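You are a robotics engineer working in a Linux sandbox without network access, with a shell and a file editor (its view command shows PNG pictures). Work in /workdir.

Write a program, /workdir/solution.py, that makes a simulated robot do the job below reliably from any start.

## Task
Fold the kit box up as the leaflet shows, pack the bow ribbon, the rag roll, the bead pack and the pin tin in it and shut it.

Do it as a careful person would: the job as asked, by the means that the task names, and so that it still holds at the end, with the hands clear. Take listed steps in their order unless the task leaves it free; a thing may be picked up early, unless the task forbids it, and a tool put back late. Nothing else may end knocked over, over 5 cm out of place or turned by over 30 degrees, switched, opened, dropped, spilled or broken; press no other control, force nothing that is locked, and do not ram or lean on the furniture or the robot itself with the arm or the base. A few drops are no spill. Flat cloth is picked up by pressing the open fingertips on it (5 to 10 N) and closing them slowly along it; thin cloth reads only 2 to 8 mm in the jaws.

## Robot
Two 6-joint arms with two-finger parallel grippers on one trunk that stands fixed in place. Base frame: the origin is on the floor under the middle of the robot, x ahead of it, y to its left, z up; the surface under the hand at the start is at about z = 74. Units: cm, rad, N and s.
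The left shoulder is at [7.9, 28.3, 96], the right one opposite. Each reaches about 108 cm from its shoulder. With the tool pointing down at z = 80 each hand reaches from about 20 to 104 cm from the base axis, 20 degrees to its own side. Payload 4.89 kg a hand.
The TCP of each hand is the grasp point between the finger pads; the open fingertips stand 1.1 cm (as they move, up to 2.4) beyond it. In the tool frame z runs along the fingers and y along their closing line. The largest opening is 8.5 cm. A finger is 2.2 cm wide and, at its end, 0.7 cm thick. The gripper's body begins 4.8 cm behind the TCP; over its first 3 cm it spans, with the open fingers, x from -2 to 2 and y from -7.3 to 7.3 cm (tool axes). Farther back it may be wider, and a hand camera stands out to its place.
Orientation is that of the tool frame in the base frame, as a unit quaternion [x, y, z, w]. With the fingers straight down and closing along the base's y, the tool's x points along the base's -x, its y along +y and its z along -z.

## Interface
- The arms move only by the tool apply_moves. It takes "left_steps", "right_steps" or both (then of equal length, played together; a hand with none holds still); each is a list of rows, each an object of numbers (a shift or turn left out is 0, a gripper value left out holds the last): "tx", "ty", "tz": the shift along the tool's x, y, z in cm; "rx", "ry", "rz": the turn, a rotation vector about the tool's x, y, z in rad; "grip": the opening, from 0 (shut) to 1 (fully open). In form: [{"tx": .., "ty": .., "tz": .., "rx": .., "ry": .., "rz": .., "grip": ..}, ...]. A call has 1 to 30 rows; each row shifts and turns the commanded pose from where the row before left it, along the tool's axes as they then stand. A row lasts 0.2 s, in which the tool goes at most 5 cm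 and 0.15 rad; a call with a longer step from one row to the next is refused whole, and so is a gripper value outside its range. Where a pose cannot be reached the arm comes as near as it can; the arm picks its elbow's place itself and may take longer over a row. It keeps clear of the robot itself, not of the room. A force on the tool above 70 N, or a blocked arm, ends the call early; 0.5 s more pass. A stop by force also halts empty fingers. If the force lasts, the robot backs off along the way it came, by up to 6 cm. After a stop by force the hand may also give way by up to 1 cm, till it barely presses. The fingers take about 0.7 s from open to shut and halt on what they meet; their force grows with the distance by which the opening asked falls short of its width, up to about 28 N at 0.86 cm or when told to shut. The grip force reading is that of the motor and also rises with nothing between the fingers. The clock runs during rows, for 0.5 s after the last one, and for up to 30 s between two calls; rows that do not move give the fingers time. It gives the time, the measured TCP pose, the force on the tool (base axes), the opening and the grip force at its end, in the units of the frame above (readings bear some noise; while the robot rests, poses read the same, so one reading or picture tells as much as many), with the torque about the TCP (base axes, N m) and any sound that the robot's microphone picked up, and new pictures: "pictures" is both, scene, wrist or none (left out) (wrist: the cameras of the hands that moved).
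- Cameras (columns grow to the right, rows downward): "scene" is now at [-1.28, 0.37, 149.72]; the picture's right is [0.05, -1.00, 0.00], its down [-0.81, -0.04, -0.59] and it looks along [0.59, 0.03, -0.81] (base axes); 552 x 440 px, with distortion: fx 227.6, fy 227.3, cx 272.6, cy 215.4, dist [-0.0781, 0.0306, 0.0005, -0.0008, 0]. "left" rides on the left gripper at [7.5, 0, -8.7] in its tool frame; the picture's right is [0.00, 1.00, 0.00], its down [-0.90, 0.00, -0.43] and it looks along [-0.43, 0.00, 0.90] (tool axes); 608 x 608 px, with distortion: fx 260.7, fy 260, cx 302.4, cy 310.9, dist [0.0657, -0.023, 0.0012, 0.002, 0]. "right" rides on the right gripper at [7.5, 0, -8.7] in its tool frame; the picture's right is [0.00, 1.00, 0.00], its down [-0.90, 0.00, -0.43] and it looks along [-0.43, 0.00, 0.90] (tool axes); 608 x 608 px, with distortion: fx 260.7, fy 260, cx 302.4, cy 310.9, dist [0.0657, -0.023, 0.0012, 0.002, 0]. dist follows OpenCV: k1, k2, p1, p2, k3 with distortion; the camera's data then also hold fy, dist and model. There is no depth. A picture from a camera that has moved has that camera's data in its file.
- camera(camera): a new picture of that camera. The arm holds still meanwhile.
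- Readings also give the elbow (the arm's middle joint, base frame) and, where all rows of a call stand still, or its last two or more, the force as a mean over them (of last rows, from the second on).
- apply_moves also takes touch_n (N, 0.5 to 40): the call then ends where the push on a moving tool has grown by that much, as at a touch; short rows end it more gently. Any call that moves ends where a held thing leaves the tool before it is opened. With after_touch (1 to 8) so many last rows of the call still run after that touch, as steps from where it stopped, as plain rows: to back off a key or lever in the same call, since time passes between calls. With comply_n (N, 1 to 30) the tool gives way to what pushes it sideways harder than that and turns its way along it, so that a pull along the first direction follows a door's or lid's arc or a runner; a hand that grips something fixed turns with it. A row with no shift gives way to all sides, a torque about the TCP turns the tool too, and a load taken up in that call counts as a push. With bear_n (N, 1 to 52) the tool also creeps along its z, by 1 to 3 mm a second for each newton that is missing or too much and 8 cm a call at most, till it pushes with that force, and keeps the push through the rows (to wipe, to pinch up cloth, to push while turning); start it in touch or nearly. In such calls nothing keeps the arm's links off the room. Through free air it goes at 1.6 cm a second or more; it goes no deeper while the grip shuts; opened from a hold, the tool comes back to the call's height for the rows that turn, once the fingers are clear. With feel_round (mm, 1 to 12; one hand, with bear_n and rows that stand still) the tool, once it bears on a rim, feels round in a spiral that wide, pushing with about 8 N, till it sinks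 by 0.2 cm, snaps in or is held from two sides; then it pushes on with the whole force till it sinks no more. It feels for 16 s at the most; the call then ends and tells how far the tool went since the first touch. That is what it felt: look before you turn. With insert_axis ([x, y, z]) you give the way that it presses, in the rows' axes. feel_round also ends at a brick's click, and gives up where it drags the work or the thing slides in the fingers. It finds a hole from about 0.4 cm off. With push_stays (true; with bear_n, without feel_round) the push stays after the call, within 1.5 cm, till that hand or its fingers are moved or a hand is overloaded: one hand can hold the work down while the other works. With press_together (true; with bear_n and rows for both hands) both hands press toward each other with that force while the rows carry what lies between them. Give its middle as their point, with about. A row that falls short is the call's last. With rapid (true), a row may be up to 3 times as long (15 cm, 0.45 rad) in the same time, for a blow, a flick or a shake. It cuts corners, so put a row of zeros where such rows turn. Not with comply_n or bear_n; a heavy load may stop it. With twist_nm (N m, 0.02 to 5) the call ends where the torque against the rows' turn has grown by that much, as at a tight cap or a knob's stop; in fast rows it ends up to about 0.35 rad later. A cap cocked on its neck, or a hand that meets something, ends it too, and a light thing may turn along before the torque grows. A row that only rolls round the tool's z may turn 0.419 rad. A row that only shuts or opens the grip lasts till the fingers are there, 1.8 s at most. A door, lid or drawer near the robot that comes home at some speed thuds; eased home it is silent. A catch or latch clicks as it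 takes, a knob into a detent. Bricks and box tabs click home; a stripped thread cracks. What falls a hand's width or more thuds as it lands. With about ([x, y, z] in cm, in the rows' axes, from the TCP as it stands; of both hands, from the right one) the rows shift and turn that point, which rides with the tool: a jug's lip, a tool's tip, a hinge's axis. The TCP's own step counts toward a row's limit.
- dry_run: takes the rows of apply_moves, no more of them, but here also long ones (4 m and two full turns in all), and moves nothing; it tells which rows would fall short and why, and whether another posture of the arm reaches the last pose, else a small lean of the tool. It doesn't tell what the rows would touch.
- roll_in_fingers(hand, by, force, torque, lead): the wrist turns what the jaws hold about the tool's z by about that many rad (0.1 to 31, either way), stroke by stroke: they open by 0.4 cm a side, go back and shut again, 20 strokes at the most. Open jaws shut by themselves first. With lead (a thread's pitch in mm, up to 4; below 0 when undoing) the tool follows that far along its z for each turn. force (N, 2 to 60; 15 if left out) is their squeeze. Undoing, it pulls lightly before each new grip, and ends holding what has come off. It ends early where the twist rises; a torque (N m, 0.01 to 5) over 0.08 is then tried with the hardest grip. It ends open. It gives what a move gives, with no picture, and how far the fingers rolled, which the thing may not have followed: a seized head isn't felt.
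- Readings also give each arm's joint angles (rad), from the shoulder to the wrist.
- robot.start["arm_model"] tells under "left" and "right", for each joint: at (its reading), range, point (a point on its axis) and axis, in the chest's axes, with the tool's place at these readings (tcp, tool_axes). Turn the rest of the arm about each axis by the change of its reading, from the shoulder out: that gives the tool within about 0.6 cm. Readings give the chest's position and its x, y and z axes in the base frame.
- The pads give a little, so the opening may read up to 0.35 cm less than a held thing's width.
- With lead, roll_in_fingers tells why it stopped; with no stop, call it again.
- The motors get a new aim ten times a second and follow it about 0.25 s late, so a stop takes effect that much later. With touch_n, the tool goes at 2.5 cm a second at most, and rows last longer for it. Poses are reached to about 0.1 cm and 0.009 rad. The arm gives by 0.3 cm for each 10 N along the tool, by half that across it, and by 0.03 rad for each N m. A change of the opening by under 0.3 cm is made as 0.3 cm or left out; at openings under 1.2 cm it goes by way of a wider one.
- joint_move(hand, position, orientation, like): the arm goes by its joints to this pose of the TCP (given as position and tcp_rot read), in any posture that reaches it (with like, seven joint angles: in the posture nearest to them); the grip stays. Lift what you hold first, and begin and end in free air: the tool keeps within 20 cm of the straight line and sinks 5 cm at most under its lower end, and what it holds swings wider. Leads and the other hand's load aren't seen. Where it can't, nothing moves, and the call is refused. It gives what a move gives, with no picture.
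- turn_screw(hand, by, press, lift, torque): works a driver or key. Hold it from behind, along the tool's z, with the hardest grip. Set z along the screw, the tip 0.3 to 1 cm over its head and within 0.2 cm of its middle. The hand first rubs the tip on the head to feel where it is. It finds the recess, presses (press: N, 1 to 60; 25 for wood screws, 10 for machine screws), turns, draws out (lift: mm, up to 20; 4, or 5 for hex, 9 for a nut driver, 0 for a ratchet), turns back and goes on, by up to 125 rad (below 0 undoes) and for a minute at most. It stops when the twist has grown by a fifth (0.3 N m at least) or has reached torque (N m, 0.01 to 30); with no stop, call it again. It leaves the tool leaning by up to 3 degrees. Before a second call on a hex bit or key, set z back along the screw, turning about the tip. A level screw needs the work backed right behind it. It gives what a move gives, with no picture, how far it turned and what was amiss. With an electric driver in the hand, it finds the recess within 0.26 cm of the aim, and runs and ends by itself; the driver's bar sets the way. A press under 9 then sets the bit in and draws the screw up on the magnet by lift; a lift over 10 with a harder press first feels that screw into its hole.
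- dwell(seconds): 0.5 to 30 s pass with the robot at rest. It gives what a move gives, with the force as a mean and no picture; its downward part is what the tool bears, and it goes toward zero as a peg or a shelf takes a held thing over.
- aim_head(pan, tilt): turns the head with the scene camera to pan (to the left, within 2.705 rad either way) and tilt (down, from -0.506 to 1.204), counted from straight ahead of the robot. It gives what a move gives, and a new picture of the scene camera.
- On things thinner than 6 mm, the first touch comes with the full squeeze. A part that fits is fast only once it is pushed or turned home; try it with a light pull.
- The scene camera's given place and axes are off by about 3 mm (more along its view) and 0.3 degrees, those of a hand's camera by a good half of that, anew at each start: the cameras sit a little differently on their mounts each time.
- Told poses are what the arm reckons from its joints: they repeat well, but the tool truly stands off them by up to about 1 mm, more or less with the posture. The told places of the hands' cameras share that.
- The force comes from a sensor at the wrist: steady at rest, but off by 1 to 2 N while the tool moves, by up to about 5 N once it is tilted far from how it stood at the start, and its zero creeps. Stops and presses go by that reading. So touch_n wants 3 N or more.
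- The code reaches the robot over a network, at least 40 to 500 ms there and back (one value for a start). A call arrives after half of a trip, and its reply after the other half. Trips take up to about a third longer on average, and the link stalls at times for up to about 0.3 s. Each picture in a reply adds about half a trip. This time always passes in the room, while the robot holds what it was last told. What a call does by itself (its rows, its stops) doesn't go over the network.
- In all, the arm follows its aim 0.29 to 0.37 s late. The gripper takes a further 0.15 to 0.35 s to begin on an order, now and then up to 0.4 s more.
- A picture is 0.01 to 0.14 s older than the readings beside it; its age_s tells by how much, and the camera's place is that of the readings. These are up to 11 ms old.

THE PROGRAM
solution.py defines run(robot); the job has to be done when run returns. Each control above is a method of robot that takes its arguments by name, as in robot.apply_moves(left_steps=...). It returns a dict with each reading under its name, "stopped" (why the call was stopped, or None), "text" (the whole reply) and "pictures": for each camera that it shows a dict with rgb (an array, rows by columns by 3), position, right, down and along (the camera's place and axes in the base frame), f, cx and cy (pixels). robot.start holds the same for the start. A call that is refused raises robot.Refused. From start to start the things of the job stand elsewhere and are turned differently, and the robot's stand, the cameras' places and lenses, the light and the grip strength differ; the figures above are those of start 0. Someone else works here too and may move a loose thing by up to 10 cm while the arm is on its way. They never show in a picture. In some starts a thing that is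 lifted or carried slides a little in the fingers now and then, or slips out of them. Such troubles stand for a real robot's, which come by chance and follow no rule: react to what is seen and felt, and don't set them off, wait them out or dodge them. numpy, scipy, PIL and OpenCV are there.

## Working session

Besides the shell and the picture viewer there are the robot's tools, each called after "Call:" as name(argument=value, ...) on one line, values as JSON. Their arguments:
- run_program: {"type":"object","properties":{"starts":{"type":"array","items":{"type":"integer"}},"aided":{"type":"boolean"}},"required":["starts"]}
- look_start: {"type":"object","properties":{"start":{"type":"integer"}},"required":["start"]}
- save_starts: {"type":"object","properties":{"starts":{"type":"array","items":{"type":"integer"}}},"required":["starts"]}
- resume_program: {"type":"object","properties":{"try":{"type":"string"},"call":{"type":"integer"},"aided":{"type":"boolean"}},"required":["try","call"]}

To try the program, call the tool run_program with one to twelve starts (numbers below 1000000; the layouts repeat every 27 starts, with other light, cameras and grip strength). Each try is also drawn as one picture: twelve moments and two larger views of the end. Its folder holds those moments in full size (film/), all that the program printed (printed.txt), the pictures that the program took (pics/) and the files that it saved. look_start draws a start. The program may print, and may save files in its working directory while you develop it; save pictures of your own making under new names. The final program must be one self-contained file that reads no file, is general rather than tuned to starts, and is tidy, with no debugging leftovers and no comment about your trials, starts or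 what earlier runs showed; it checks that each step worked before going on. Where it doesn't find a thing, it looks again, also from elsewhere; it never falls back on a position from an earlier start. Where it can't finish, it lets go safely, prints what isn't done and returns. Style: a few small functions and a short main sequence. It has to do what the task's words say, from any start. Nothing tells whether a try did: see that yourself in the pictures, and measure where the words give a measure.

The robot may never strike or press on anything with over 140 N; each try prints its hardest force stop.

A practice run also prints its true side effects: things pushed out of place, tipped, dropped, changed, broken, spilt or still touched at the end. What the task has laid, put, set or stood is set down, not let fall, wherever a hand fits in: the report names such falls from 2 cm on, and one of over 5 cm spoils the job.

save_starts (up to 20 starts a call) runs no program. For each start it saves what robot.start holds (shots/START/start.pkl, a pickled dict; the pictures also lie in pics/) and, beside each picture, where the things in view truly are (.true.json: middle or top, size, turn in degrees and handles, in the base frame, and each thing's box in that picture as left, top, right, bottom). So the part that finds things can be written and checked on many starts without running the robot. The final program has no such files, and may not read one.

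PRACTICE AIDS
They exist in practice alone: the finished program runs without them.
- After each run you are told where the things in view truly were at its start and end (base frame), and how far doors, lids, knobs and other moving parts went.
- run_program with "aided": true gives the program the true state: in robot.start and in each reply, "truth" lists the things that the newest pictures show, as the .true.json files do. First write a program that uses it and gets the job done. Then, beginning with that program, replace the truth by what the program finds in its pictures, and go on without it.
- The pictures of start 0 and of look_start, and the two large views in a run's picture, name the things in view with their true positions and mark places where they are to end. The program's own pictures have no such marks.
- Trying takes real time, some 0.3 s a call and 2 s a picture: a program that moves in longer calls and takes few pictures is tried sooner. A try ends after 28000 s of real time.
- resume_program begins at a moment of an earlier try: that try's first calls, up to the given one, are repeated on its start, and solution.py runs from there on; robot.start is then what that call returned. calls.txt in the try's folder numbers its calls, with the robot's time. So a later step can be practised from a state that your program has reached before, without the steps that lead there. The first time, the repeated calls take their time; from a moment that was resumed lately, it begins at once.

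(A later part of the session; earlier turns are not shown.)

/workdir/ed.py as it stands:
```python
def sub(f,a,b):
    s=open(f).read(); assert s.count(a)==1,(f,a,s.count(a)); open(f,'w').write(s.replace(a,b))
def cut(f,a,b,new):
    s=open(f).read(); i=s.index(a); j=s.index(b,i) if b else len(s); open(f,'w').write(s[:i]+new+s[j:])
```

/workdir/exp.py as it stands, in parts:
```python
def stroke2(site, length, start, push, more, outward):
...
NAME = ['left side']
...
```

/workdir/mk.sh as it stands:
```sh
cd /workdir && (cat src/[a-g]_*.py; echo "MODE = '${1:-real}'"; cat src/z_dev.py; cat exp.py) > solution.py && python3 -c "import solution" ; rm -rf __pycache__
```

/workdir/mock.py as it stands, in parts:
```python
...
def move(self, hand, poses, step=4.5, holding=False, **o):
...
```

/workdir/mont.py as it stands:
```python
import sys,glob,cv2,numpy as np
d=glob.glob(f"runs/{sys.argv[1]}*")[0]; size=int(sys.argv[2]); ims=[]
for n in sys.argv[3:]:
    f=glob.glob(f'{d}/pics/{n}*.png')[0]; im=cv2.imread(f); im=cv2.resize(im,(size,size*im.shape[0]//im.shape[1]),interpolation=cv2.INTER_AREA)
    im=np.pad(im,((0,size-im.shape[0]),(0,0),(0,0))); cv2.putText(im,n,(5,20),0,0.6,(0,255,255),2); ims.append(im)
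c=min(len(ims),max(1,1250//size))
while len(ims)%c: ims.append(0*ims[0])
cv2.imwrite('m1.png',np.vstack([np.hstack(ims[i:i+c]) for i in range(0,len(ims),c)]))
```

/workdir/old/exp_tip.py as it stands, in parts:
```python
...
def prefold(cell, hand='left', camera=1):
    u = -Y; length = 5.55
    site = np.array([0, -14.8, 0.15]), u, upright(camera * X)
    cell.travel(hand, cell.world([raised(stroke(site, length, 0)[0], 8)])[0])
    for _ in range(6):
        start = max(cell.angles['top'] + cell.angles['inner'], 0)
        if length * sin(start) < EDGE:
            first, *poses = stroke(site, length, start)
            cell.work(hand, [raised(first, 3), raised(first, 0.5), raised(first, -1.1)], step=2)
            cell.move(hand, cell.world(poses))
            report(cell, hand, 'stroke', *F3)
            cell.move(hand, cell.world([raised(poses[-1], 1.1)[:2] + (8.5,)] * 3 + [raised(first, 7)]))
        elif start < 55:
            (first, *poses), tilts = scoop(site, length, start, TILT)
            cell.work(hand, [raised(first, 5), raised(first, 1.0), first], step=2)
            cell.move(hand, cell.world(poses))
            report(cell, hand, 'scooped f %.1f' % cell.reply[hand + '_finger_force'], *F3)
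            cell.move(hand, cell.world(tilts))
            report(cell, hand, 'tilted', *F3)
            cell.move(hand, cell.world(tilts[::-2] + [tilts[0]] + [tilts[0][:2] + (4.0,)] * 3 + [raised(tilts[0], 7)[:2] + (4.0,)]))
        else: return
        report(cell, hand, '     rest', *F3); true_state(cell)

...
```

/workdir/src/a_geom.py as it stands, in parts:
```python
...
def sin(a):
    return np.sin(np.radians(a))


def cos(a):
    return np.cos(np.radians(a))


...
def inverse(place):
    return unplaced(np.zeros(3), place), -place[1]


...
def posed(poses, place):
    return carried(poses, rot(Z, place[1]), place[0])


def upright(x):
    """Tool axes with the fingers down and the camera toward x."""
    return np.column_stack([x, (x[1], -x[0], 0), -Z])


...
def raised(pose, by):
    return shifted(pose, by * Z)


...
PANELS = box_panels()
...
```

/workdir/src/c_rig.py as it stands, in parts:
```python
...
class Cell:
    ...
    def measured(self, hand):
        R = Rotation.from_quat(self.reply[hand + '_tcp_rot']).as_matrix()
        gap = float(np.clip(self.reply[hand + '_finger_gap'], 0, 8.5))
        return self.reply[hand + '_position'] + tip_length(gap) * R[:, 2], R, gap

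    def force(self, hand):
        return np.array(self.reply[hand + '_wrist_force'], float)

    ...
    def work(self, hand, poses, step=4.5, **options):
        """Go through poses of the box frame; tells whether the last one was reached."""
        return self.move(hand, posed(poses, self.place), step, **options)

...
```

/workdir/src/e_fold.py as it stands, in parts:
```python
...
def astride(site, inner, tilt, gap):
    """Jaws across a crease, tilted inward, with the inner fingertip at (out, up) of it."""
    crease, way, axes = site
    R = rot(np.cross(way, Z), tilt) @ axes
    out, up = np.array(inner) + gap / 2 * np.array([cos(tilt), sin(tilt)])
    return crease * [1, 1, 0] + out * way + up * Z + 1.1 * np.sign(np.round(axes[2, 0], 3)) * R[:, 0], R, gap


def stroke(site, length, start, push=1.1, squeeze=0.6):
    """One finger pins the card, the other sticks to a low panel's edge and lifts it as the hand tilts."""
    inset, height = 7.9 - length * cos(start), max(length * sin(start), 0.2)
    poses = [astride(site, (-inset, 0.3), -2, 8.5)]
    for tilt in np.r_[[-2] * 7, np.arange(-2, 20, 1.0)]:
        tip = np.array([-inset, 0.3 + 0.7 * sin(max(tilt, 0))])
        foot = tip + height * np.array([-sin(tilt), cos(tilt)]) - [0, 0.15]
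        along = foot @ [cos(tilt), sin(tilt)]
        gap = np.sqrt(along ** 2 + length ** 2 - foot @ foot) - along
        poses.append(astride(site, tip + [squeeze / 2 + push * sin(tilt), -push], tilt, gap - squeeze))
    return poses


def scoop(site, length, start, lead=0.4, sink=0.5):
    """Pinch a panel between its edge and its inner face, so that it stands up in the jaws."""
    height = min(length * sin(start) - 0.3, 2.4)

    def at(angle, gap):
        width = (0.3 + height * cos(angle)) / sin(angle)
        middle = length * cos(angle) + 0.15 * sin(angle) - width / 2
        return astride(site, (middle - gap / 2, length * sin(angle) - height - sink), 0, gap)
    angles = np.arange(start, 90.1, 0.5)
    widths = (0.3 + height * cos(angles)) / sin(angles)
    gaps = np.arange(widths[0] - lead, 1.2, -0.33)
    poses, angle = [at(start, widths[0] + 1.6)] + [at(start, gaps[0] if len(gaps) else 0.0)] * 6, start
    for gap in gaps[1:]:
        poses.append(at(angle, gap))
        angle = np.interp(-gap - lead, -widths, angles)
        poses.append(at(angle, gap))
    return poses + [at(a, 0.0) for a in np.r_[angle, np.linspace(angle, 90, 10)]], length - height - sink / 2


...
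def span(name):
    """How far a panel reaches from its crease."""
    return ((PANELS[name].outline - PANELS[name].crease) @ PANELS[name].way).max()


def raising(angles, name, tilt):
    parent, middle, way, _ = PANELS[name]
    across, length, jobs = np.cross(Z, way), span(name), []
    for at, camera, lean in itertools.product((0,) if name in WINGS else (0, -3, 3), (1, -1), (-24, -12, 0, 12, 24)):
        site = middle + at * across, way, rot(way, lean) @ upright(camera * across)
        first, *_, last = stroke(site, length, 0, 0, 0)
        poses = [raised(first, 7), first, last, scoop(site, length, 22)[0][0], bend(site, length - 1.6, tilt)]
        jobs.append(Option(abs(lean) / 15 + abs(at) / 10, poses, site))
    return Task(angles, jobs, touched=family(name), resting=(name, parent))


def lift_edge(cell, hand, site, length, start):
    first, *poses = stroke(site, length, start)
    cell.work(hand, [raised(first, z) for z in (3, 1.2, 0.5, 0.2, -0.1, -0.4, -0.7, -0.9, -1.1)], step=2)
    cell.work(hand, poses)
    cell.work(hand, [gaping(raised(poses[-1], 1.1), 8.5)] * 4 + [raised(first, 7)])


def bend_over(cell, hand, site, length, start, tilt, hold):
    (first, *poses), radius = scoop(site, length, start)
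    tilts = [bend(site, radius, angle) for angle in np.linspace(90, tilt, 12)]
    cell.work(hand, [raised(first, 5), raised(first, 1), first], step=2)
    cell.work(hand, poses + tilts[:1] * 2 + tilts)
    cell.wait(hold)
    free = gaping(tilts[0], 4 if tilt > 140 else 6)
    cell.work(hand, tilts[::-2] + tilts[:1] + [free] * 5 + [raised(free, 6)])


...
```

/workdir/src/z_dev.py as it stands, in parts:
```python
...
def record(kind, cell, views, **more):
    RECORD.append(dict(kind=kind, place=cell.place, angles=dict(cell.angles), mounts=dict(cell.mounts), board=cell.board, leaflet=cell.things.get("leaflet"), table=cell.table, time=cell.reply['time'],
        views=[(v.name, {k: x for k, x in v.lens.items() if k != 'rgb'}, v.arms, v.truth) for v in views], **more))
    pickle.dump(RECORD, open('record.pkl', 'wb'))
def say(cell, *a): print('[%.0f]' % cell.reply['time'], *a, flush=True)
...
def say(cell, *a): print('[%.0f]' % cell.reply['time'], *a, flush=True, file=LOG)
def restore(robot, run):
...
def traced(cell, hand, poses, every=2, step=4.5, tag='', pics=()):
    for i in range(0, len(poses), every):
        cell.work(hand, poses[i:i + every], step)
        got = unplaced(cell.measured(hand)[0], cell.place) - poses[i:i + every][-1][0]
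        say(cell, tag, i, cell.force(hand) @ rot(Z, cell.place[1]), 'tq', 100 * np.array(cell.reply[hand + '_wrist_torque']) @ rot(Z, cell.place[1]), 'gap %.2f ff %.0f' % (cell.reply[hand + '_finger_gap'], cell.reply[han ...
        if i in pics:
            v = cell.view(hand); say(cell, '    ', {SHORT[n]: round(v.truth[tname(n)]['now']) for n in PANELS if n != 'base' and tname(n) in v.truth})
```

```bash
cd /workdir; for s in 46 34 49 48; do echo "== $s"; grep -v " run " runs/086_start$s/log.txt | cut -c1-170; done
```

```text
== 46
[60]         moved 1.1 -0.0 -0.9 s 0.76 
[80]     left side start 0 f 16 push 1.37 end [-7.7  1.2 18.7] gap 6.40/6.07 ff 15 TOP 25.1 lean 0
[89]        ls=7 moved 0.1 0.0 -0.0 s 0.74 
[103]     left side start 7 f 15 push 1.44 end [-8.8  0.7 19.8] gap 6.29/5.97 ff 15 TOP 33.8 lean 0
[112]        ls=13 moved 0.6 0.0 0.5 s 0.75 
[126]     left side start 13 f 16 push 1.38 end [-7.8 -0.1 18.4] gap 6.08/5.79 ff 13 TOP 37.2 lean 0
[141]        ls=18 moved 1.4 0.2 1.3 s 0.73 
[162]     left side start 18 f 16 push 1.39 end [-6.4 -1.4 19.1] gap 6.01/5.65 ff 13 TOP 43.5 lean 0
[173]        ls=22 lfe=-0 moved 1.0 0.1 0.2 s 0.73 
[173] slide [-6.  0.  0.]
[203]         moved 0.3 0.1 -2.4 s 0.74 
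[203]    short by [0.2 0.2] 2
[226]     right side start 0 f 20 push 1.10 end [-2.8 -0.9  4.6] gap 6.16/6.07 ff 1 TOP 4.6 lean 0
[235]        rs=3 moved -0.0 0.0 0.2 s 0.77 
[245]    ! right lift_edge 1656 stopped in row 10 (right hand): the force on the tool passed its limit at 70 N (the readings are from after the stop); the commanded pose 
[245]     right side start 3 f 21 push 1.05 end [ 1.5 -0.6  4.9] gap 6.96/6.06 ff 1 TOP 5.2 lean 0
[255]        rs=3 moved -0.4 0.0 -0.0 s 0.78 
[269]     right side start 3 f 24 push 0.91 end [ 7.3  0.6 20.4] gap 6.36/6.05 ff 15 TOP 32.2 lean 0
[278]        rs=7 moved -0.7 0.0 -0.0 s 0.76 || rs:7/11
[288]    ! right lift_edge 1656 stopped in row 12 (right hand): the force on the tool passed its limit at 70 N (the readings are from after the stop); the commanded pose 
[288]     right side start 7 f 24 push 0.90 end [ 0.4 -0.5  3.6] gap 6.85/5.97 ff 1 TOP 12.6 lean 0
[298]        rs=14 rfe=-0 moved -1.1 0.1 -0.3 s 0.77 
[321]     flap start 0 f 16 push 1.33 end [-0.5  7.9 19. ] gap 6.12/5.89 ff 13 TOP 31.2 lean 24
[329]        fl=12 moved -0.2 -0.7 -0.3 s 0.74 
[341]     flap start 12 f 18 push 1.21 end [-1.4  8.  17.4] gap 5.88/5.58 ff 12 TOP 41.9 lean 24
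[349]        fl=18 moved 0.1 -1.1 0.2 s 0.73 
[363]     flap start 18 f 17 push 1.29 end [-0.8  7.7 18.7] gap 5.60/5.33 ff 10 TOP 49.0 lean 24
[371]        fl=24 moved 0.1 -1.2 0.0 s 0.73 
== 34
[62]         moved 0.3 -0.6 -0.5 s 0.78 
[82]     left side start 0 f 21 push 1.04 end [1.7 0.3 4.8] gap 6.28/6.07 ff 2 TOP 6.2 lean 0
[94]        ls=8 moved -0.1 0.0 -0.2 s 0.79 
[109]     left side start 8 f 24 push 0.91 end [-7.5 -0.2 16.9] gap 6.55/5.94 ff 13 TOP 32.3 lean 0
[121]        ls=12 lbe=3 moved 0.9 -0.0 0.2 s 0.78 
[135]     left side start 12 f 24 push 0.88 end [-7.4 -0.6 17.8] gap 6.35/5.82 ff 13 TOP 39.1 lean 0
[147]        ls=17 lbe=0 moved 0.9 0.1 0.3 s 0.78 
[161]     left side start 17 f 25 push 0.88 end [-7.4 -1.4 20.5] gap 6.25/5.67 ff 13 TOP 44.7 lean 0
[172]        ls=21 moved 0.5 0.0 -0.1 s 0.77 
[172] slide [-4.  0.  0.]
[195]         moved 0.1 -0.1 -0.4 s 0.78 
[195]    short by [ 0.1 -0.1] 0
[209]     right side start 0 f 26 push 0.82 end [ 6.9 -2.7 15.8] gap 6.65/6.07 ff 12 TOP 26.6 lean 12
[223]        rs=5 rfe=3 moved -0.6 0.2 -0.1 s 0.78 
[238]     right side start 5 f 27 push 0.81 end [ 4.8  0.3 11.7] gap 6.40/6.00 ff 10 TOP 32.2 lean 12
[252]        rs=13 rfe=0 moved -1.1 0.2 -1.0 s 0.80 
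[267]     right side start 13 f 23 push 0.96 end [ 8.   0.  18.1] gap 6.33/5.79 ff 13 TOP 39.0 lean 12
[281]        rs=18 moved -1.2 0.3 -0.4 s 0.79 
[295]     right side start 18 f 23 push 0.96 end [ 8.6 -0.7 20.4] gap 6.20/5.64 ff 14 TOP 44.9 lean 12
[309]        rs=21 moved -1.1 0.3 -0.4 s 0.79 
[324]     right wing start 0 f 18 push 1.23 end [ 8.5 -0.9 17.5] gap 6.47/5.89 ff 12 TOP 31.8 lean 0
[336]        rw=12 moved -0.3 -0.0 0.3 s 0.78 
[350]     right wing start 12 f 18 push 1.18 end [ 9.7  0.6 19.9] gap 6.15/5.60 ff 14 TOP 43.6 lean 0
[362]        rw=19 moved -0.7 0.1 0.1 s 0.78 
[376]     right wing start 19 f 18 push 1.23 end [ 9.6 -0.  21.7] gap 5.88/5.28 ff 14 TOP 54.1 lean 0
[388]        rw=25 moved -0.7 0.0 0.3 s 0.78 
[404]     flap start 0 f 15 push 1.44 end [-0.3  8.1 17.6] gap 6.55/5.89 ff 13 TOP 31.4 lean 0
[414]        fl=12 moved -0.0 -0.9 -0.2 s 0.75 
[427]     flap start 12 f 15 push 1.41 end [ 0.   8.1 20.4] gap 6.08/5.59 ff 13 TOP 47.1 lean 0
[436]        fl=19 moved 0.0 -0.3 0.0 s 0.76 
[449]     flap start 19 f 15 push 1.41 end [-0.3  9.  21.5] gap 5.85/5.31 ff 12 TOP 57.4 lean 0
[458]        fl=25 moved 0.0 -0.2 0.0 s 0.76 
== 49
[62]         moved 0.1 -0.5 -1.2 s 0.74 
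[89]     right side start 0 f 19 push 1.14 end [-1.4 -0.3  4.2] gap 6.14/6.07 ff 2 TOP 7.2 lean 0
[105]        rs=8 moved -0.9 0.1 0.0 s 0.79 
[126]     right side start 8 f 18 push 1.17 end [ 7.3 -0.7 14.4] gap 6.24/5.94 ff 11 TOP 28.5 lean 0
[142]        rs=12 moved -1.7 0.1 -0.8 s 0.78 
[162]     right side start 12 f 21 push 1.03 end [ 5.2 -0.2 17.2] gap 6.08/5.82 ff 12 TOP 37.7 lean 0
[178]        rs=15 moved -1.1 0.0 -0.7 s 0.78 
[199]     right side start 15 f 20 push 1.07 end [ 5.5  0.6 16.2] gap 6.02/5.74 ff 10 TOP 40.0 lean 0
[215]        rs=10 rfe=5 moved -0.9 -0.0 0.3 s 0.74 || rs:10/18 rfe:5/0
[215] slide [4. 0. 0.]
[244]         moved -0.3 -0.3 1.4 s 0.74 || rs:12/18 rfe:4/0
[244]    short by [-0.3 -0.3] -1
[272]     left side start 0 f 19 push 1.15 end [-6.9  0.6 20. ] gap 6.34/6.07 ff 14 TOP 26.9 lean -24
[287]        ls=8 moved 0.7 0.0 0.8 s 0.75 || rs:13/18 rfe:4/0
[308]     left side start 8 f 20 push 1.11 end [-5.9  2.3 16.5] gap 6.14/5.94 ff 11 TOP 32.9 lean -24
[323]        ls=12 moved 0.9 -0.0 0.6 s 0.76 || rs:13/18 rfe:4/0
[344]     left side start 12 f 19 push 1.16 end [-5.1  0.7 14.4] gap 6.08/5.84 ff 10 TOP 31.2 lean -24
[360]        ls=12 moved 1.6 -0.1 -0.7 s 0.74 || rs:14/18 rfe:4/0
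[387]     left side start 12 f 16 push 1.36 end [-6.   1.3 17.9] gap 6.05/5.83 ff 11 TOP 42.7 lean 0
[396]        ls=19 moved 0.7 0.1 0.4 s 0.76 
== 48
[69]         moved -0.5 -0.3 -0.8 s 0.79 
[87]     right side start 0 f 23 push 0.92 end [ 4.6 -1.7 16. ] gap 6.61/6.07 ff 12 TOP 24.9 lean 0
[99]        rs=8 moved -0.7 0.0 -0.1 s 0.78 
[114]     right side start 8 f 23 push 0.94 end [ 4.8 -0.2 18.9] gap 6.47/5.93 ff 14 TOP 34.0 lean 0
[126]        rs=13 rbe=2 moved -0.7 -0.0 -0.0 s 0.77 
[141]     right side start 13 f 23 push 0.93 end [ 3.8  0.1 17.6] gap 6.24/5.80 ff 12 TOP 38.6 lean 0
[153]        rs=16 moved -0.9 0.1 -0.1 s 0.76 
[168]     right side start 16 f 23 push 0.93 end [ 3.9  0.5 12.8] gap 6.05/5.70 ff 9 TOP 36.4 lean 0
[180]        rs=18 moved -1.4 0.1 -0.7 s 0.76 
[194]     left side start 0 f 20 push 1.07 end [-5.7 -1.6 16.7] gap 6.52/6.07 ff 13 TOP 25.6 lean 0
[206]        ls=3 moved 0.7 0.0 0.5 s 0.76 || ls:3/8
[220]     left side start 3 f 19 push 1.12 end [-6.3  0.2 16.7] gap 6.47/6.05 ff 14 TOP 34.2 lean 0
[233]        ls=13 lfe=-1 moved 0.7 0.0 0.6 s 0.76 
[247]     left side start 13 f 20 push 1.07 end [-6.6 -2.3 17.8] gap 6.27/5.81 ff 14 TOP 40.1 lean 0
[258]        ls=17 moved 0.8 0.1 0.2 s 0.76 
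[273]     left side start 17 f 20 push 1.06 end [-5.7 -0.7 16.9] gap 6.13/5.66 ff 11 TOP 44.4 lean 0
[284]        ls=21 moved 1.1 0.1 0.5 s 0.75 
[298]     left wing start 0 f 15 push 1.46 end [-8.5 -0.5 20.7] gap 6.80/5.89 ff 17 TOP 34.6 lean 0
[307]        lw=13 moved 0.2 -0.1 -0.5 s 0.79 
[321]     left wing start 13 f 16 push 1.39 end [-8.6 -0.  20.3] gap 5.99/5.55 ff 14 TOP 45.8 lean 0
[330]        lw=21 moved 0.6 -0.0 -0.7 s 0.79 
[343]     left wing start 21 f 15 push 1.45 end [-9.7 -1.2 23.1] gap 5.71/5.19 ff 15 TOP 55.3 lean 0
[352]        lw=25 moved 0.8 -0.1 -0.6 s 0.79 
[365]     right wing start 1 f 15 push 1.40 end [ 8.4  0.  22.6] gap 6.80/5.89 ff 17 TOP 35.0 lean 0
[376]        rw=13 moved -0.2 -0.1 0.4 s 0.78 
[390]     right wing start 13 f 15 push 1.41 end [ 8.6 -2.4 25.1] gap 6.19/5.54 ff 16 TOP 47.1 lean 0
[401]        rw=21 moved -0.4 -0.1 0.7 s 0.77 
[415]     right wing start 21 f 16 push 1.36 end [ 8.3 -2.  22.8] gap 5.71/5.16 ff 14 TOP 56.2 lean 0
[427]        rw=28 moved -0.7 -0.1 0.8 s 0.76 
[441]     flap start 0 f 14 push 1.57 end [ 1.5  6.3 19.3] gap 6.41/5.89 ff 16 TOP 33.7 lean 0
[451]        fl=12 moved -0.1 -0.4 -0.2 s 0.76 
[466]     flap start 12 f 13 push 1.62 end [-0.8  8.3 21.6] gap 5.91/5.58 ff 15 TOP 46.4 lean 0
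[475]        fl=20 moved 0.0 -0.6 -0.0 s 0.75 
[490]     flap start 20 f 14 push 1.51 end [-0.5  6.5 18. ] gap 5.68/5.23 ff 11 TOP 54.1 lean 0
[499]        fl=25 moved 0.0 -0.9 -0.0 s 0.75 
```

```bash
cd /workdir && grep -n "70 N" -B3 -A2 runs/086_start46/calls.txt | cut -c1-420 | head -30; ls runs/086_start46/pics/*.png | sed 's/.*\///' | tr '\n' ' '
```

```text
000_left.png 000_right.png 000_scene.png 007_scene.png 008_scene.png 012_left.png 015_left.png 017_left.png 020_right.png 026_right.png 028_right.png 032_right.png 036_right.png 040_right.png 042_right.png 045_right.png 049_right.png 052_right.png 055_right.png 057_right.png 062_right.png 067_right.png 069_right.png 073_right.png 077_right.png 080_right.png 083_right.png 087_right.png 095_right.png 097_right.png 101_right.png 106_right.png 109_right.png 111_right.png 114_right.png 117_right.png 120_right.png 123_right.png 125_right.png 129_right.png 132_right.png 134_right.png 136_right.png 140_right.png 143_right.png 145_right.png 149_right.png 152_right.png 156_right.png 158_right.png 160_right.png 164_right.png 167_right.png 169_right.png 171_right.png 175_right.png 178_right.png 180_right.png 
```

```bash
cd /workdir && grep -n -i "force\|stop" runs/086_start46/calls.txt | cut -c1-300 | head; sed -n 86,102p runs/086_start46/calls.txt | cut -c1-200; python3 mont.py 086_start46 410 106 109 117 120 140 143
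```

```text
86 235.3 s apply_moves
87 235.4 s camera
88 239.7 s apply_moves
89 239.9 s camera
90 242.7 s apply_moves
91 245.3 s apply_moves
92 245.4 s camera
93 248.0 s apply_moves
94 250.6 s apply_moves
95 250.7 s camera
96 254.7 s apply_moves
97 254.9 s camera
98 259.4 s apply_moves
99 259.6 s camera
100 262.4 s apply_moves
101 268.7 s apply_moves
102 268.8 s camera
```

View /workdir/m1.png

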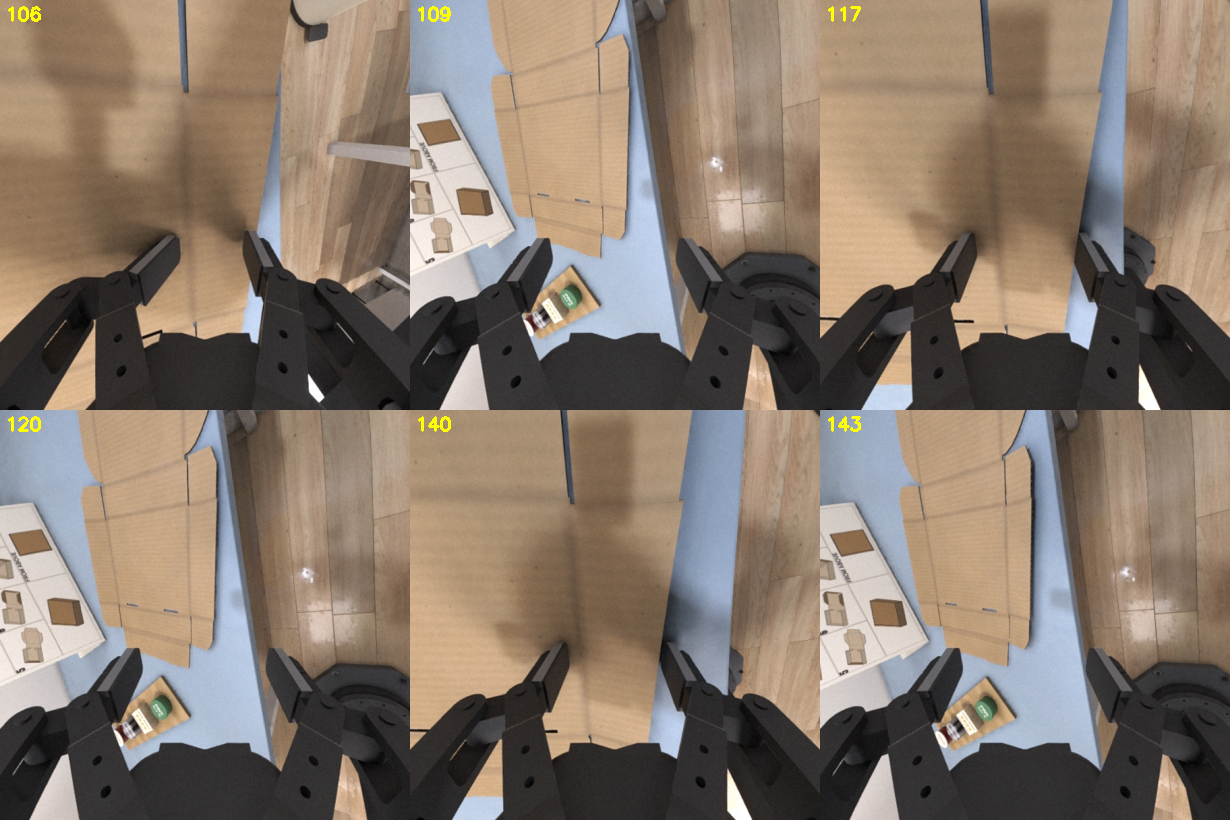

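```bash
cd /workdir && grep -n -B3 -A2 "lift_edge" runs/084_start31/log.txt | cut -c1-260; grep -l "limit at 70" runs/08*/log.txt; grep -h "limit at 70" runs/08[0-4]*/log.txt | cut -c1-100; cat >> exp.py <<'EOF'
def run(robot):
    cell = restore(robot, '086_start46'); name = NAME[0] = 'right side'; length = span(name); start = 3
    cell.aim['right'] = cell.measured('right'); tip, R, gap = posed([cell.aim['right']], inverse(cell.place))[0]
    say(cell, tip, R.ravel(), gap, cell.reply['right_joint angles'])
    site = PANELS[name].crease + round(tip[1]) * Y, X, upright(np.sign(R[1, 0]) * Y); hand = 'right'
    first = stroke2(site, length, start, 1, 0.8, 0.5)[0]
    cell.work(hand, [raised(first, z) for z in (3, 1.2, 0.5, 0.2, -0.1, -0.4, -0.7, -0.9)], step=2)
    first, *poses = stroke2(site, length, start, 1.05, 0.8, 0.5)
    traced(cell, hand, [raised(first, -1.05)] + poses[:5], 6, tag='shut', pics=(0,))
    traced(cell, hand, poses[5:14], 1, tag='tilt', pics=(2, 4, 6))
EOF
sh mk.sh real
```

```text
2-[79] fold_up right room 0.4 cost 1.6
3-[104]        rs=10 moved -0.5 0.2 -0.8 s 0.72 
4-[112] fold_up right room 0.9 cost 1.6
5:[119]    ! right lift_edge 1045 stopped in row 16 (right hand): the force on the tool passed its limit at 70 N (the readings are from after the stop); the commanded pose is now the measured one [-0.7  0.9  9.1]
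6-[132]        rs=10 moved -0.2 0.2 -0.6 s 0.73 
7-[140] fold_up right room 1.0 cost 1.6
8:[143]    ! force right lift_edge 1044 [ 1.8 -8.7 48.6] gap 8.6
9-[164]        rs=7 moved -1.3 0.6 -2.5 s 0.71 || rs:7/11
10-[171] fold_up right room 1.9 cost 1.6
runs/081_start34/log.txt
runs/084_start31/log.txt
runs/086_start46/log.txt
[909]    ! right slide 712 stopped in row 10 (right hand): the force on the tool passed its limit at
[119]    ! right lift_edge 1045 stopped in row 16 (right hand): the force on the tool passed its lim
```

Call:
resume_program(try="086_start46", call=88, aided=true)

```text
start 46: the program ran to its end; ended at 257 s after 15 calls; force stops 0; side effects: kit is still touched; kit right side is still touched; picture: runs/087_start46/film.png
truly, at the start (base frame, cm): kit box middle [82.1, -25.6, 74.1], turned -148.0 degrees; bow ribbon middle [71.1, 25.4, 76.1], turned 168.0 degrees; kit box inside top [82.2, -25.8, 74.3], turned -148.0 degrees; rag roll middle [69.3, 17.1, 76.2], turned 168.0 degrees; bead pack middle [67.6, 9.1, 76.1], turned 168.0 degrees; pin tin middle [65.8, 1.0, 76.0], turned 168.0 degrees; kit box right front ear middle [65.0, -22.5, 74.1], turned to -0.0 degrees (shut 90.0, open 0.0); kit box right side middle [71.2, -32.5, 74.1], turned to -0.0 degrees (shut 90.0, open 0.0); kit box wall top middle [74.2, -13.1, 74.1], turned to -0.0 degrees (shut 90.0, open 0.0); kit box inner wall middle [72.6, -10.6, 74.1], turned to -0.0 degrees (shut 90.0, open 0.0); kit box front wall middle [75.8, -15.6, 74.1], turned to -0.0 degrees (shut 90.0, open 0.0); goods board middle [68.4, 13.2, 74.4], turned 168.0 degrees; kit box right back ear middle [77.5, -42.4, 74.1], turned to 0.0 degrees (shut 90.0, open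 0.0); kit box left front ear middle [86.7, -8.9, 74.1], turned to -0.0 degrees (shut 90.0, open 0.0); kit box back wall middle [88.4, -35.6, 74.1], turned to -0.0 degrees (shut 90.0, open 0.0); kit box left side middle [92.9, -18.8, 74.1], turned to 0.0 degrees (shut 90.0, open 0.0)
truly, at the end (base frame, cm): kit box middle [84.8, -24.2, 74.1], turned -148.0 degrees; bow ribbon middle [71.1, 25.4, 76.1], turned 168.0 degrees; kit box inside top [84.9, -24.3, 74.3], turned -148.0 degrees; rag roll middle [69.3, 17.1, 76.2], turned 168.0 degrees; bead pack middle [67.6, 9.1, 76.1], turned 168.0 degrees; pin tin middle [65.8, 1.0, 76.0], turned 168.0 degrees; kit box right side middle [74.0, -31.0, 74.8], turned to 13.6 degrees (shut 90.0, open 0.0); kit box right back ear middle [80.3, -40.9, 74.8], turned to 0.4 degrees (shut 90.0, open 0.0); kit box right front ear middle [67.8, -21.0, 74.8], turned to 0.3 degrees (shut 90.0, open 0.0); kit box back wall middle [91.1, -34.2, 74.1], turned to 0.1 degrees (shut 90.0, open 0.0); kit box front wall middle [78.6, -14.2, 74.2], turned to 0.6 degrees (shut 90.0, open 0.0); kit box wall top middle [77.0, -11.6, 74.2], turned to -0.1 degrees (shut 90.0, open 0.0); kit box inner wall middle [75.4, -9.1, 74.2], turned to -0.0 degrees (shut 90.0, open 0.0); kit box right lid wing middle [87.3, -50.3, 74.2], turned to 0.1 degrees (shut 90.0, open 0.0); kit box left side middle [95.6, -17.5, 75.0], turned to 19.5 degrees (shut 90.0, open 0.0); kit box lid middle [97.1, -43.8, 74.2], turned to -0.1 degrees (shut 90.0, open 0.0)
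truly, parts that move: kit box right front ear turns from 90 (shut) to 0 (open) degrees: -0 at the start, -0 to 0.3 on the way, 0.3 at the end; kit box right side turns from 90 (shut) to 0 (open) degrees: -0 at the start, -0 to 13.6 on the way, 13.6 at the end; kit box wall top turns from 90 (shut) to 0 (open) degrees: -0 at the start, -0.1 to -0 on the way, -0.1 at the end; kit box inner wall turns from 90 (shut) to 0 (open) degrees: -0 at the start, -0 to -0 on the way, -0 at the end; kit box front wall turns from 90 (shut) to 0 (open) degrees: -0 at the start, -0 to 0.6 on the way, 0.6 at the end; kit box right back ear turns from 90 (shut) to 0 (open) degrees: 0 at the start, 0 to 0.4 on the way, 0.4 at the end; kit box left front ear turns from 90 (shut) to 0 (open) degrees: -0 at the start, -0 to 0.2 on the way, 0.1 at the end; kit box back wall turns from 90 (shut) to 0 (open) degrees: -0 at the start, -0 to 0.1 on the way, 0.1 at the end
```

```bash
cd /workdir; cat runs/087*/log.txt | cut -c1-200
```

```text
[240] [11.9 -0.1  7.2] [-0.  1. -0.  1.  0.  0.  0. -0. -1.] 8.5 [-0.035, 0.654, 0.0, 1.559, 2.238, 1.555, -2.164]
[245] shut 0 [ 4.2 -1.7 20.7] tq [  1.1 -36.    2. ] gap 7.60 ff 12 off mm [-0.8  0.6 10.9]
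[245]      {'fr': 0, 'to': 0, 'in': 0, 'ba': 0, 'li': 0, 'ls': 20, 'rs': 5, 'rw': 0, 'rfe': 0, 'rbe': 0}
[246] tilt 0 [ 4.4 -1.7 20.8] tq [  2.1 -34.3  -1. ] gap 7.60 ff 12 off mm [-0.8  0.6 10.9]
[248] tilt 1 [ 5.8 -1.4 20.8] tq [-12.1  14.6   1. ] gap 7.52 ff 16 off mm [-0.7  0.7 10.2]
[249] tilt 2 [ 5.7 -1.2 18.3] tq [ 5.6 63.7  2. ] gap 7.43 ff 19 off mm [-1.3  1.1  9.5]
[249]      {'fr': 0, 'to': 0, 'in': 0, 'ba': 0, 'li': 0, 'ls': 20, 'rs': 5, 'rw': 0, 'rfe': 0, 'rbe': 0}
[251] tilt 3 [ 6.8 -0.7 18.3] tq [ 1.3 56.9  1. ] gap 7.36 ff 20 off mm [-1.   0.9  9.8]
[252] tilt 4 [ 6.5 -0.7 18.1] tq [-6.4 65.3  0. ] gap 7.20 ff 17 off mm [-1.4  0.7  9.5]
[252]      {'fr': 1, 'to': 0, 'in': 0, 'ba': 0, 'li': 0, 'ls': 20, 'rs': 8, 'rw': 0, 'rfe': 0, 'rbe': 0}
[253] tilt 5 [ 6.3 -1.  18.5] tq [-7.1 62.2 -2. ] gap 7.20 ff 17 off mm [-1.9  0.9  9.6]
[255] tilt 6 [ 6.6 -1.1 19.7] tq [-2.3 66.2 -3. ] gap 7.13 ff 20 off mm [-1.7  0.8  9.3]
[255]      {'fr': 1, 'to': 0, 'in': 0, 'ba': 0, 'li': 0, 'ls': 20, 'rs': 11, 'rw': 0, 'rfe': 0, 'rbe': 0}
[256] tilt 7 [ 6.9 -2.1 18.6] tq [-1.  70.2 -2. ] gap 7.08 ff 18 off mm [-1.7  1.   9.5]
[257] tilt 8 [ 5.9 -1.8 19.6] tq [-6.5 68.9 -1. ] gap 7.08 ff 18 off mm [-1.5  1.2  9.5]
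```

```bash
cd /workdir && cat ed.py && python3 - <<'EOF'
from ed import *
cut('src/e_fold.py', 'def stroke(', 'def scoop(', '''def stroke(site, length, start, push=0.0):
    """One finger pins the card, the other sticks to a low panel's edge and lifts it as the hand tilts."""
    inset, height = 7.9 - length * cos(start), max(length * sin(start), 0.2)
    poses = [astride(site, (-inset, 0.3), -2, 8.5)]
    for tilt in np.r_[[-2] * 6, np.arange(-2, 20, 1.0)]:
        tip = np.array([-inset, 0.3 + 0.7 * sin(max(tilt, 0))])
        foot = tip + height * np.array([-sin(tilt), cos(tilt)]) - [0, 0.15]
        along, squeeze = foot @ [cos(tilt), sin(tilt)], np.interp(tilt, [-2, 2, 20], [0.6, 1.1, 1.4])
        gap = np.sqrt(along ** 2 + length ** 2 - foot @ foot) - along
        poses.append(astride(site, tip + [(squeeze + push * sin(tilt)) / 2, -push], tilt, gap - squeeze))
    return poses


''')
cut('src/e_fold.py', 'def lift_edge(', 'def bend_over(', '''def lift_edge(cell, hand, site, length, start):
    """Make a stroke that bears on the card with about 24 N."""
    first = stroke(site, length, start)[0]
    cell.work(hand, [raised(first, z) for z in (3, 1.2, 0.5, 0.2, -0.1, -0.4, -0.7, -0.9)], step=2)
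    push = 0.9 * np.clip(24 / max(cell.force(hand)[2], 1), 0.7, 1.7)
    cell.work(hand, stroke(site, length, start, push)[1:])
    tip, R, _ = cell.aim[hand]
    cell.move(hand, [(tip + push * Z, R, 8.5)] * 4 + posed([raised(first, 7)], cell.place))


''')
sub('src/e_fold.py', "stroke(site, length, 0, 0, 0)", "stroke(site, length, 0)")
EOF
for s in 31 33 48; do echo "== $s"; grep -A40 -m1 "fold_ear" runs/084_start$s/log.txt | cut -c1-190; done
```

```text
def sub(f,a,b):
    s=open(f).read(); assert s.count(a)==1,(f,a,s.count(a)); open(f,'w').write(s.replace(a,b))
def cut(f,a,b,new):
    s=open(f).read(); i=s.index(a); j=s.index(b,i) if b else len(s); open(f,'w').write(s[:i]+new+s[j:])
== 31
[490] fold_ear right room 1.1 cost 1.0
[533]        lfe=95 moved -0.0 0.1 0.1 s 0.62 
[533] slide [-2. -2. -6.]
[567]         moved -0.1 0.2 0.5 s 0.65 
[567]    short by [-0.1  0.2] -1
[587] fold_ear right room 1.6 cost 0.0
[639]        rfe=94 moved -0.1 0.1 0.5 s 0.64 
[654] fold_ear right room 2.5 cost 0.0
[706]        ls=80 lbe=93 moved -0.1 -0.0 0.1 s 0.67 
[720] fold_ear right room 2.5 cost 0.0
[773]        rbe=91 moved 0.0 0.0 0.2 s 0.69 
[782] tip_over right room 1.5 cost 0.3
[835]        fr=49 moved -0.2 0.0 0.5 s 0.63 
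[844] roll_in right room 2.5 cost 0.0
[935]        fr=18 to=26 in=25 moved -0.1 6.3 1.2 s 0.32 0.66 || to:26/46 in:25/8
[945] roll_in right room 2.5 cost 0.0
[1009]        fr=16 to=24 in=24 moved -0.2 6.3 0.1 s 0.35 0.69 || to:24/41 in:24/7
[1021] roll_in right room 2.5 cost 0.0
[1086]        fr=16 to=24 in=24 moved -0.4 6.2 0.5 s 0.32 0.69 || to:24/42 in:24/8
[1086] END fr=16 to=24 in=24 ls=80 lfe=93 lbe=92 rs=89 rfe=93 rbe=91 cpu 36
== 33
[465] fold_ear right room 2.4 cost 1.0
[510]        lfe=95 moved 0.5 0.4 -1.6 s 0.67 
[510] slide [ -4.   0. -12.]
[549]        ls=80 moved -0.0 0.1 0.8 s 0.70 
[549]    short by [0.  0.1] -1
[570] fold_ear right room 2.4 cost 0.0
[626]        rfe=95 moved -0.9 0.2 2.7 s 0.69 
[642] fold_ear right room 2.5 cost 0.0
[685]        ls=76 lbe=93 moved 0.1 0.1 -0.7 s 0.66 || ls:76/72
[692] fold_ear right room 2.5 cost 0.0
[745]        ls=73 rbe=87 moved 0.1 0.1 -0.7 s 0.73 
[765] fold_ear right room 2.5 cost 0.0
[828]        rbe=95 moved -0.2 0.1 1.0 s 0.71 
[833] tip_over right room 2.3 cost 0.3
[888]        fr=44 moved -0.1 -0.1 1.2 s 0.71 
[898] roll_in right room 2.5 cost 0.0
[995]        fr=42 to=16 in=16 moved -0.3 4.9 1.2 s 0.37 0.69 || to:16/26 in:16/7 ls:72/76
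[1005] roll_in right room 2.5 cost 0.0
[1102]        fr=26 to=93 in=89 moved -0.4 6.6 1.3 s 0.34 0.66 || to:93/36 in:89/7 ls:72/77
[1102] END fr=26 to=93 in=89 ls=72 lfe=93 lbe=92 rs=86 rfe=94 rbe=94 cpu 48
== 48
[450] fold_ear right room 1.5 cost 1.0
[499]        lfe=94 moved 0.2 -0.1 0.1 s 0.74 
[515] fold_ear right room 1.6 cost 0.0
[570]        rfe=93 moved 0.1 -0.0 -0.2 s 0.69 
[585] fold_ear right room 2.5 cost 0.0
[634]        lbe=90 moved 0.2 -0.4 -1.0 s 0.75 
[648] fold_ear right room 2.5 cost 0.0
[698]        rbe=92 moved 0.1 -0.2 -0.5 s 0.72 
[708] tip_over right room 1.9 cost 0.3
[718]    ! force right tip_over 1184 [ 7.   9.9 50.4] gap 0.3
[767]        NO FIT moved 0.0 0.0 0.0 s 0.35 0.54 || fr:38/-0 rs:83/69 rfe:92/76 OFF [ 3.1  1.5 -6.2]
[780]        fr=0 rs=81 moved -2.7 -1.8 6.3 s 0.40 0.57 || rs:81/69 rfe:93/76
[796] tip_over right room 1.9 cost 0.0
[855]        fr=44 rs=78 moved -0.1 -0.3 1.9 s 0.70 
[864] roll_in right room 2.5 cost 0.0
[933]        fr=51 to=46 in=47 moved -0.9 -1.2 -1.0 s 0.58 || to:46/27 in:47/66 lfe:93/88 rs:78/86
[938] roll_in right room 2.5 cost 0.0
[981]    ! force right roll_in 1240 [12.   3.8 60.2] gap 4.1
[982]    ! right roll_in 1242 stopped in row 3 (right hand): the force on the tool passed its limit at 74 N (the readings are from after the stop); the commanded pose is now the measured one
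[1002]        fr=14 to=53 in=52 moved -0.0 6.0 -0.2 s 0.30 0.57 || to:53/31 in:52/74 lfe:93/85 rs:78/86 rfe:91/85
[1010] roll_in right room 2.5 cost 0.0
[1075]        NO FIT moved 0.0 0.0 0.0 s 0.51 0.51 || fr:90/15 to:90/31 in:90/77 lfe:93/85 rs:78/86 rfe:91/85
[1088]        fr=45 to=91 in=91 moved 0.1 -0.3 -0.1 s 0.57 || fr:45/15 to:91/31 in:91/77 lfe:93/85 rs:78/86 rfe:91/85
[1088] END fr=45 to=91 in=91 ls=85 lfe=93 lbe=90 rs=78 rfe=91 rbe=90 cpu 57
```

```bash
cd /workdir && cat > t20.py <<'EOF'
import pickle,glob,sys
for d in sorted(glob.glob('runs/08[014]_*')):
    try: R=pickle.load(open(d+'/record.pkl','rb'))
    except Exception as e: continue
    out=[]; on=False
    for r in R:
        if r['kind']!='measure': continue
        k=r['true'][1]; e=list(r['expected'])
        if k.get('left side',0)>60 and k.get('right side',0)>60: on=True
        if on:
            tag=''.join(w[0] for w in e[0].split()) if e else '-'
            out.append('%s:%s/%s'%(tag,*('%.0f'%k[n] if n in k else '?' for n in('left side','right side'))))
            if len(e)==3: break
    print(d[5:],' '.join(out))
EOF
python3 t20.py
```

```text
080_start1 rs:84/88 lfe:84/88 rfe:84/88 lbe:82/88 rbe:82/88 f:82/88 f:90/90
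080_start14 rs:86/87 lfe:86/87 rfe:86/86 -:86/86 lbe:86/86 rbe:86/86 f:86/84 f:89/89
081_start27 rs:87/88 lfe:88/88 rfe:87/87 -:87/87 -:87/87 -:87/87 -:87/87 lbe:87/87 rbe:87/86 f:87/84 f:89/89
081_start29 rs:87/88 lfe:87/? rfe:87/87 -:87/87 lbe:87/87 rbe:87/87 f:87/86 f:89/89
081_start30 rs:86/87 lfe:85/87 rfe:85/86 -:85/86 lbe:86/86 rbe:86/86 f:86/84 f:89/89
081_start31 rs:86/88 lfe:86/88 rfe:86/88 lbe:86/88 rbe:86/88 f:86/87 f:89/89
081_start32 rs:86/87 lfe:85/87 -:85/86 -:85/86 -:85/86 rfe:85/86 lbe:85/86 rbe:85/85 f:85/85 f:89/89
081_start33 
081_start34 rs:87/87 -:87/87 lfe:86/87 -:86/87 -:86/87 -:86/86 -:86/86 rfe:86/86 lbe:86/86 rbe:86/84 -:86/84 f:86/80 f:86/80 f:89/89
081_start36 rs:86/87 lfe:86/87 -:86/87 -:86/87 -:86/87 -:86/87
081_start38 rs:86/87 lfe:86/87 -:86/87 -:86/87 -:86/87 -:86/87 rfe:86/84 lbe:85/84 rbe:85/84 -:85/84 -:85/84 f:85/84 f:89/89
081_start43 
081_start45 rs:86/88 lfe:86/88 -:86/88 rfe:86/87 lbe:86/87 rbe:86/87 f:86/86 f:89/89
081_start46 rs:87/87 -:87/87 -:87/87 -:87/87 -:87/87
084_start30 rs:87/88 lfe:88/88 rfe:88/86 -:88/86 lbe:88/86 rbe:88/86 f:88/85 f:89/89
084_start31 ls:87/86 lfe:83/86 -:82/86 rfe:82/88 lbe:79/88 rbe:79/88 f:79/88 f:81/88
084_start33 ls:84/85 lfe:82/85 -:80/85 rfe:80/86 lbe:72/86 rbe:72/87 rbe:72/83 f:72/87 f:76/86
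084_start34 rs:86/87 lfe:84/87 -:83/87 rfe:83/87 lbe:80/87 rbe:80/87 f:80/86 f:80/86 f:89/89
084_start36 rs:86/85 lfe:86/85 -:85/84 rfe:85/83 lbe:84/83 -:84/83 rbe:84/80 -:83/80 f:83/80 f:89/89
084_start43 ls:84/86 lfe:83/86 -:84/86 rfe:84/85 lbe:83/85 rbe:83/84 f:83/84 f:89/89
084_start45 ls:87/87 lfe:87/87 -:87/88 rfe:87/86 lbe:87/86 rbe:87/86 f:87/86 f:89/89
084_start46 rs:86/88 -:86/86 lfe:86/86 rfe:86/86
084_start47 rs:85/85 lfe:85/85 -:85/84 rfe:?/84 lbe:84/84 -:84/84 rbe:84/84 -:84/84 f:84/84 f:89/89
084_start48 ls:86/85 -:86/85 lfe:85/85 rfe:85/82 lbe:84/82 rbe:84/82 f:84/69 f:84/69 f:84/78 f:87/86
084_start49 
084_start52 
```

```bash
cd /workdir && cat rec.py | head -40; cat > pic.py <<'EOF'
"""python3 pic.py RUN t0 t1 -> numbers of pictures taken between these times"""
import sys,glob,pickle,json,numpy as np
d=glob.glob(f'runs/{sys.argv[1]}*')[0]; t0,t1=map(float,sys.argv[2:4])
cams={f:np.array(json.load(open(f))['position']) for f in sorted(glob.glob(d+'/pics/*.json')) if 'true' not in f}
seen=set()
for r in pickle.load(open(d+'/record.pkl','rb')):
    if t0<=r['time']<=t1:
        out=[]
        for v in r['views']:
            out.append('|'.join(f.split('/')[-1][:-5].split('_')[0] for f,p in cams.items() if np.abs(p-v[1]['position']).max()<0.011))
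        print('%.0f'%r['time'],r['kind'],*out)
EOF
python3 pic.py 084_start48 700 800
```

```text
import glob,json,pickle,os,time,sys
import numpy as np, cv2
src=''.join(open(f).read() for f in sorted(glob.glob('src/[a-f]_*.py')))
exec(compile(src,'all','exec'))
np.set_printoptions(precision=2, suppress=True, linewidth=200)
SHORT = {n: ''.join(w[0] for w in n.split()) if ' ' in n else n[:2] for n in PANELS}
RUNS=sorted(glob.glob('runs/080_start*')+glob.glob('runs/081_start*'))
class C: pass
def blank_cell():
    c=C(); c.mounts={k:np.zeros(6) for k in ('scene','left','right')}; c.trust=np.eye(12)/0.18**2; c.angles=dict.fromkeys(PANELS,0.0); return c
def records(run):
    R=pickle.load(open(run+'/record.pkl','rb')); J=[(f,json.load(open(f))) for f in sorted(glob.glob(run+'/pics/*.json'))]; k=0
    for r in R:
        r['files']=[]
        for name,lens,arms,truth in r['views']:
            c=[i for i,(f,j) in enumerate(J) if f.endswith(name+'.json') and abs(np.array(j['position'])-lens['position']).max()<0.011 and abs(j['age_s']-lens['age_s'])<0.0011]
            i=min(c,key=lambda i:abs(i-k-1)); k=i; r['files'].append(J[i][0][:-5]+'.png')
    return R
def views_of(r,cell):
    out=[]
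    for (name,lens,arms,truth),f in zip(r['views'],r['files']):
        v=View(name,{**lens,'rgb':cv2.imread(f)[:,:,::-1]},arms,cell.mounts[name]); v.truth=truth; v.file=f; out.append(v)
    return out
def draw(views,place,angles,path='m1.png',scale=2,size=620,cols=2):
    ims=[]
    for v in views:
        im=cv2.resize(np.ascontiguousarray(v.lens['rgb'][:,:,::-1]),None,fx=scale,fy=scale,interpolation=cv2.INTER_CUBIC); px=np.array([[304,304.]])
        for _,P,W,o in sighted([v],place,angles,PANELS):
            w,m=nearest(*edges(v,P,W,4)[:2],1.5); px=v.project(P)
            for p,k in zip((px+0.5)*scale-0.5,w): cv2.circle(im,tuple(np.int32(p*8)),8,(0,255,0) if k>0.45 else (0,0,255),-1,cv2.LINE_AA,3)
        lo,hi=px.min(0)*scale-20,px.max(0)*scale+20; s=int(min((hi-lo).max(),608*scale)); c=np.clip((lo+hi)/2-s/2,0,608*scale-s).astype(int)
        im=cv2.resize(im[c[1]:c[1]+s,c[0]:c[0]+s],(size,size),interpolation=cv2.INTER_AREA); cv2.putText(im,v.file[-22:-4],(5,15),0,0.5,(0,255,255),1); ims.append(im)
    while len(ims)%cols: ims.append(0*ims[0])
    im=np.vstack([np.hstack(ims[i:i+cols]) for i in range(0,len(ims),cols)])
    if path: cv2.imwrite(path,im)
    return im
708 glance 231
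767 measure 239 243
780 measure 239 243 245 247
796 glance 250
```

```bash
cd /workdir && python3 mont.py 084_start48 410 231 239 243 250 247 245; python3 -c "
import json
for n in ('231','250'):
    j=json.load(open('runs/084_start48/pics/%s_right.json'%n)); print(j['position'],j['along'],j['down'])"
```

```text
[35.1, -59.7, 83.6] [0.1624, 0.9662, -0.2001] [-0.0867, 0.216, 0.9725]
[38.17, -59.23, 85.44] [0.0829, 0.9394, -0.3327] [-0.1377, 0.3414, 0.9298]
```

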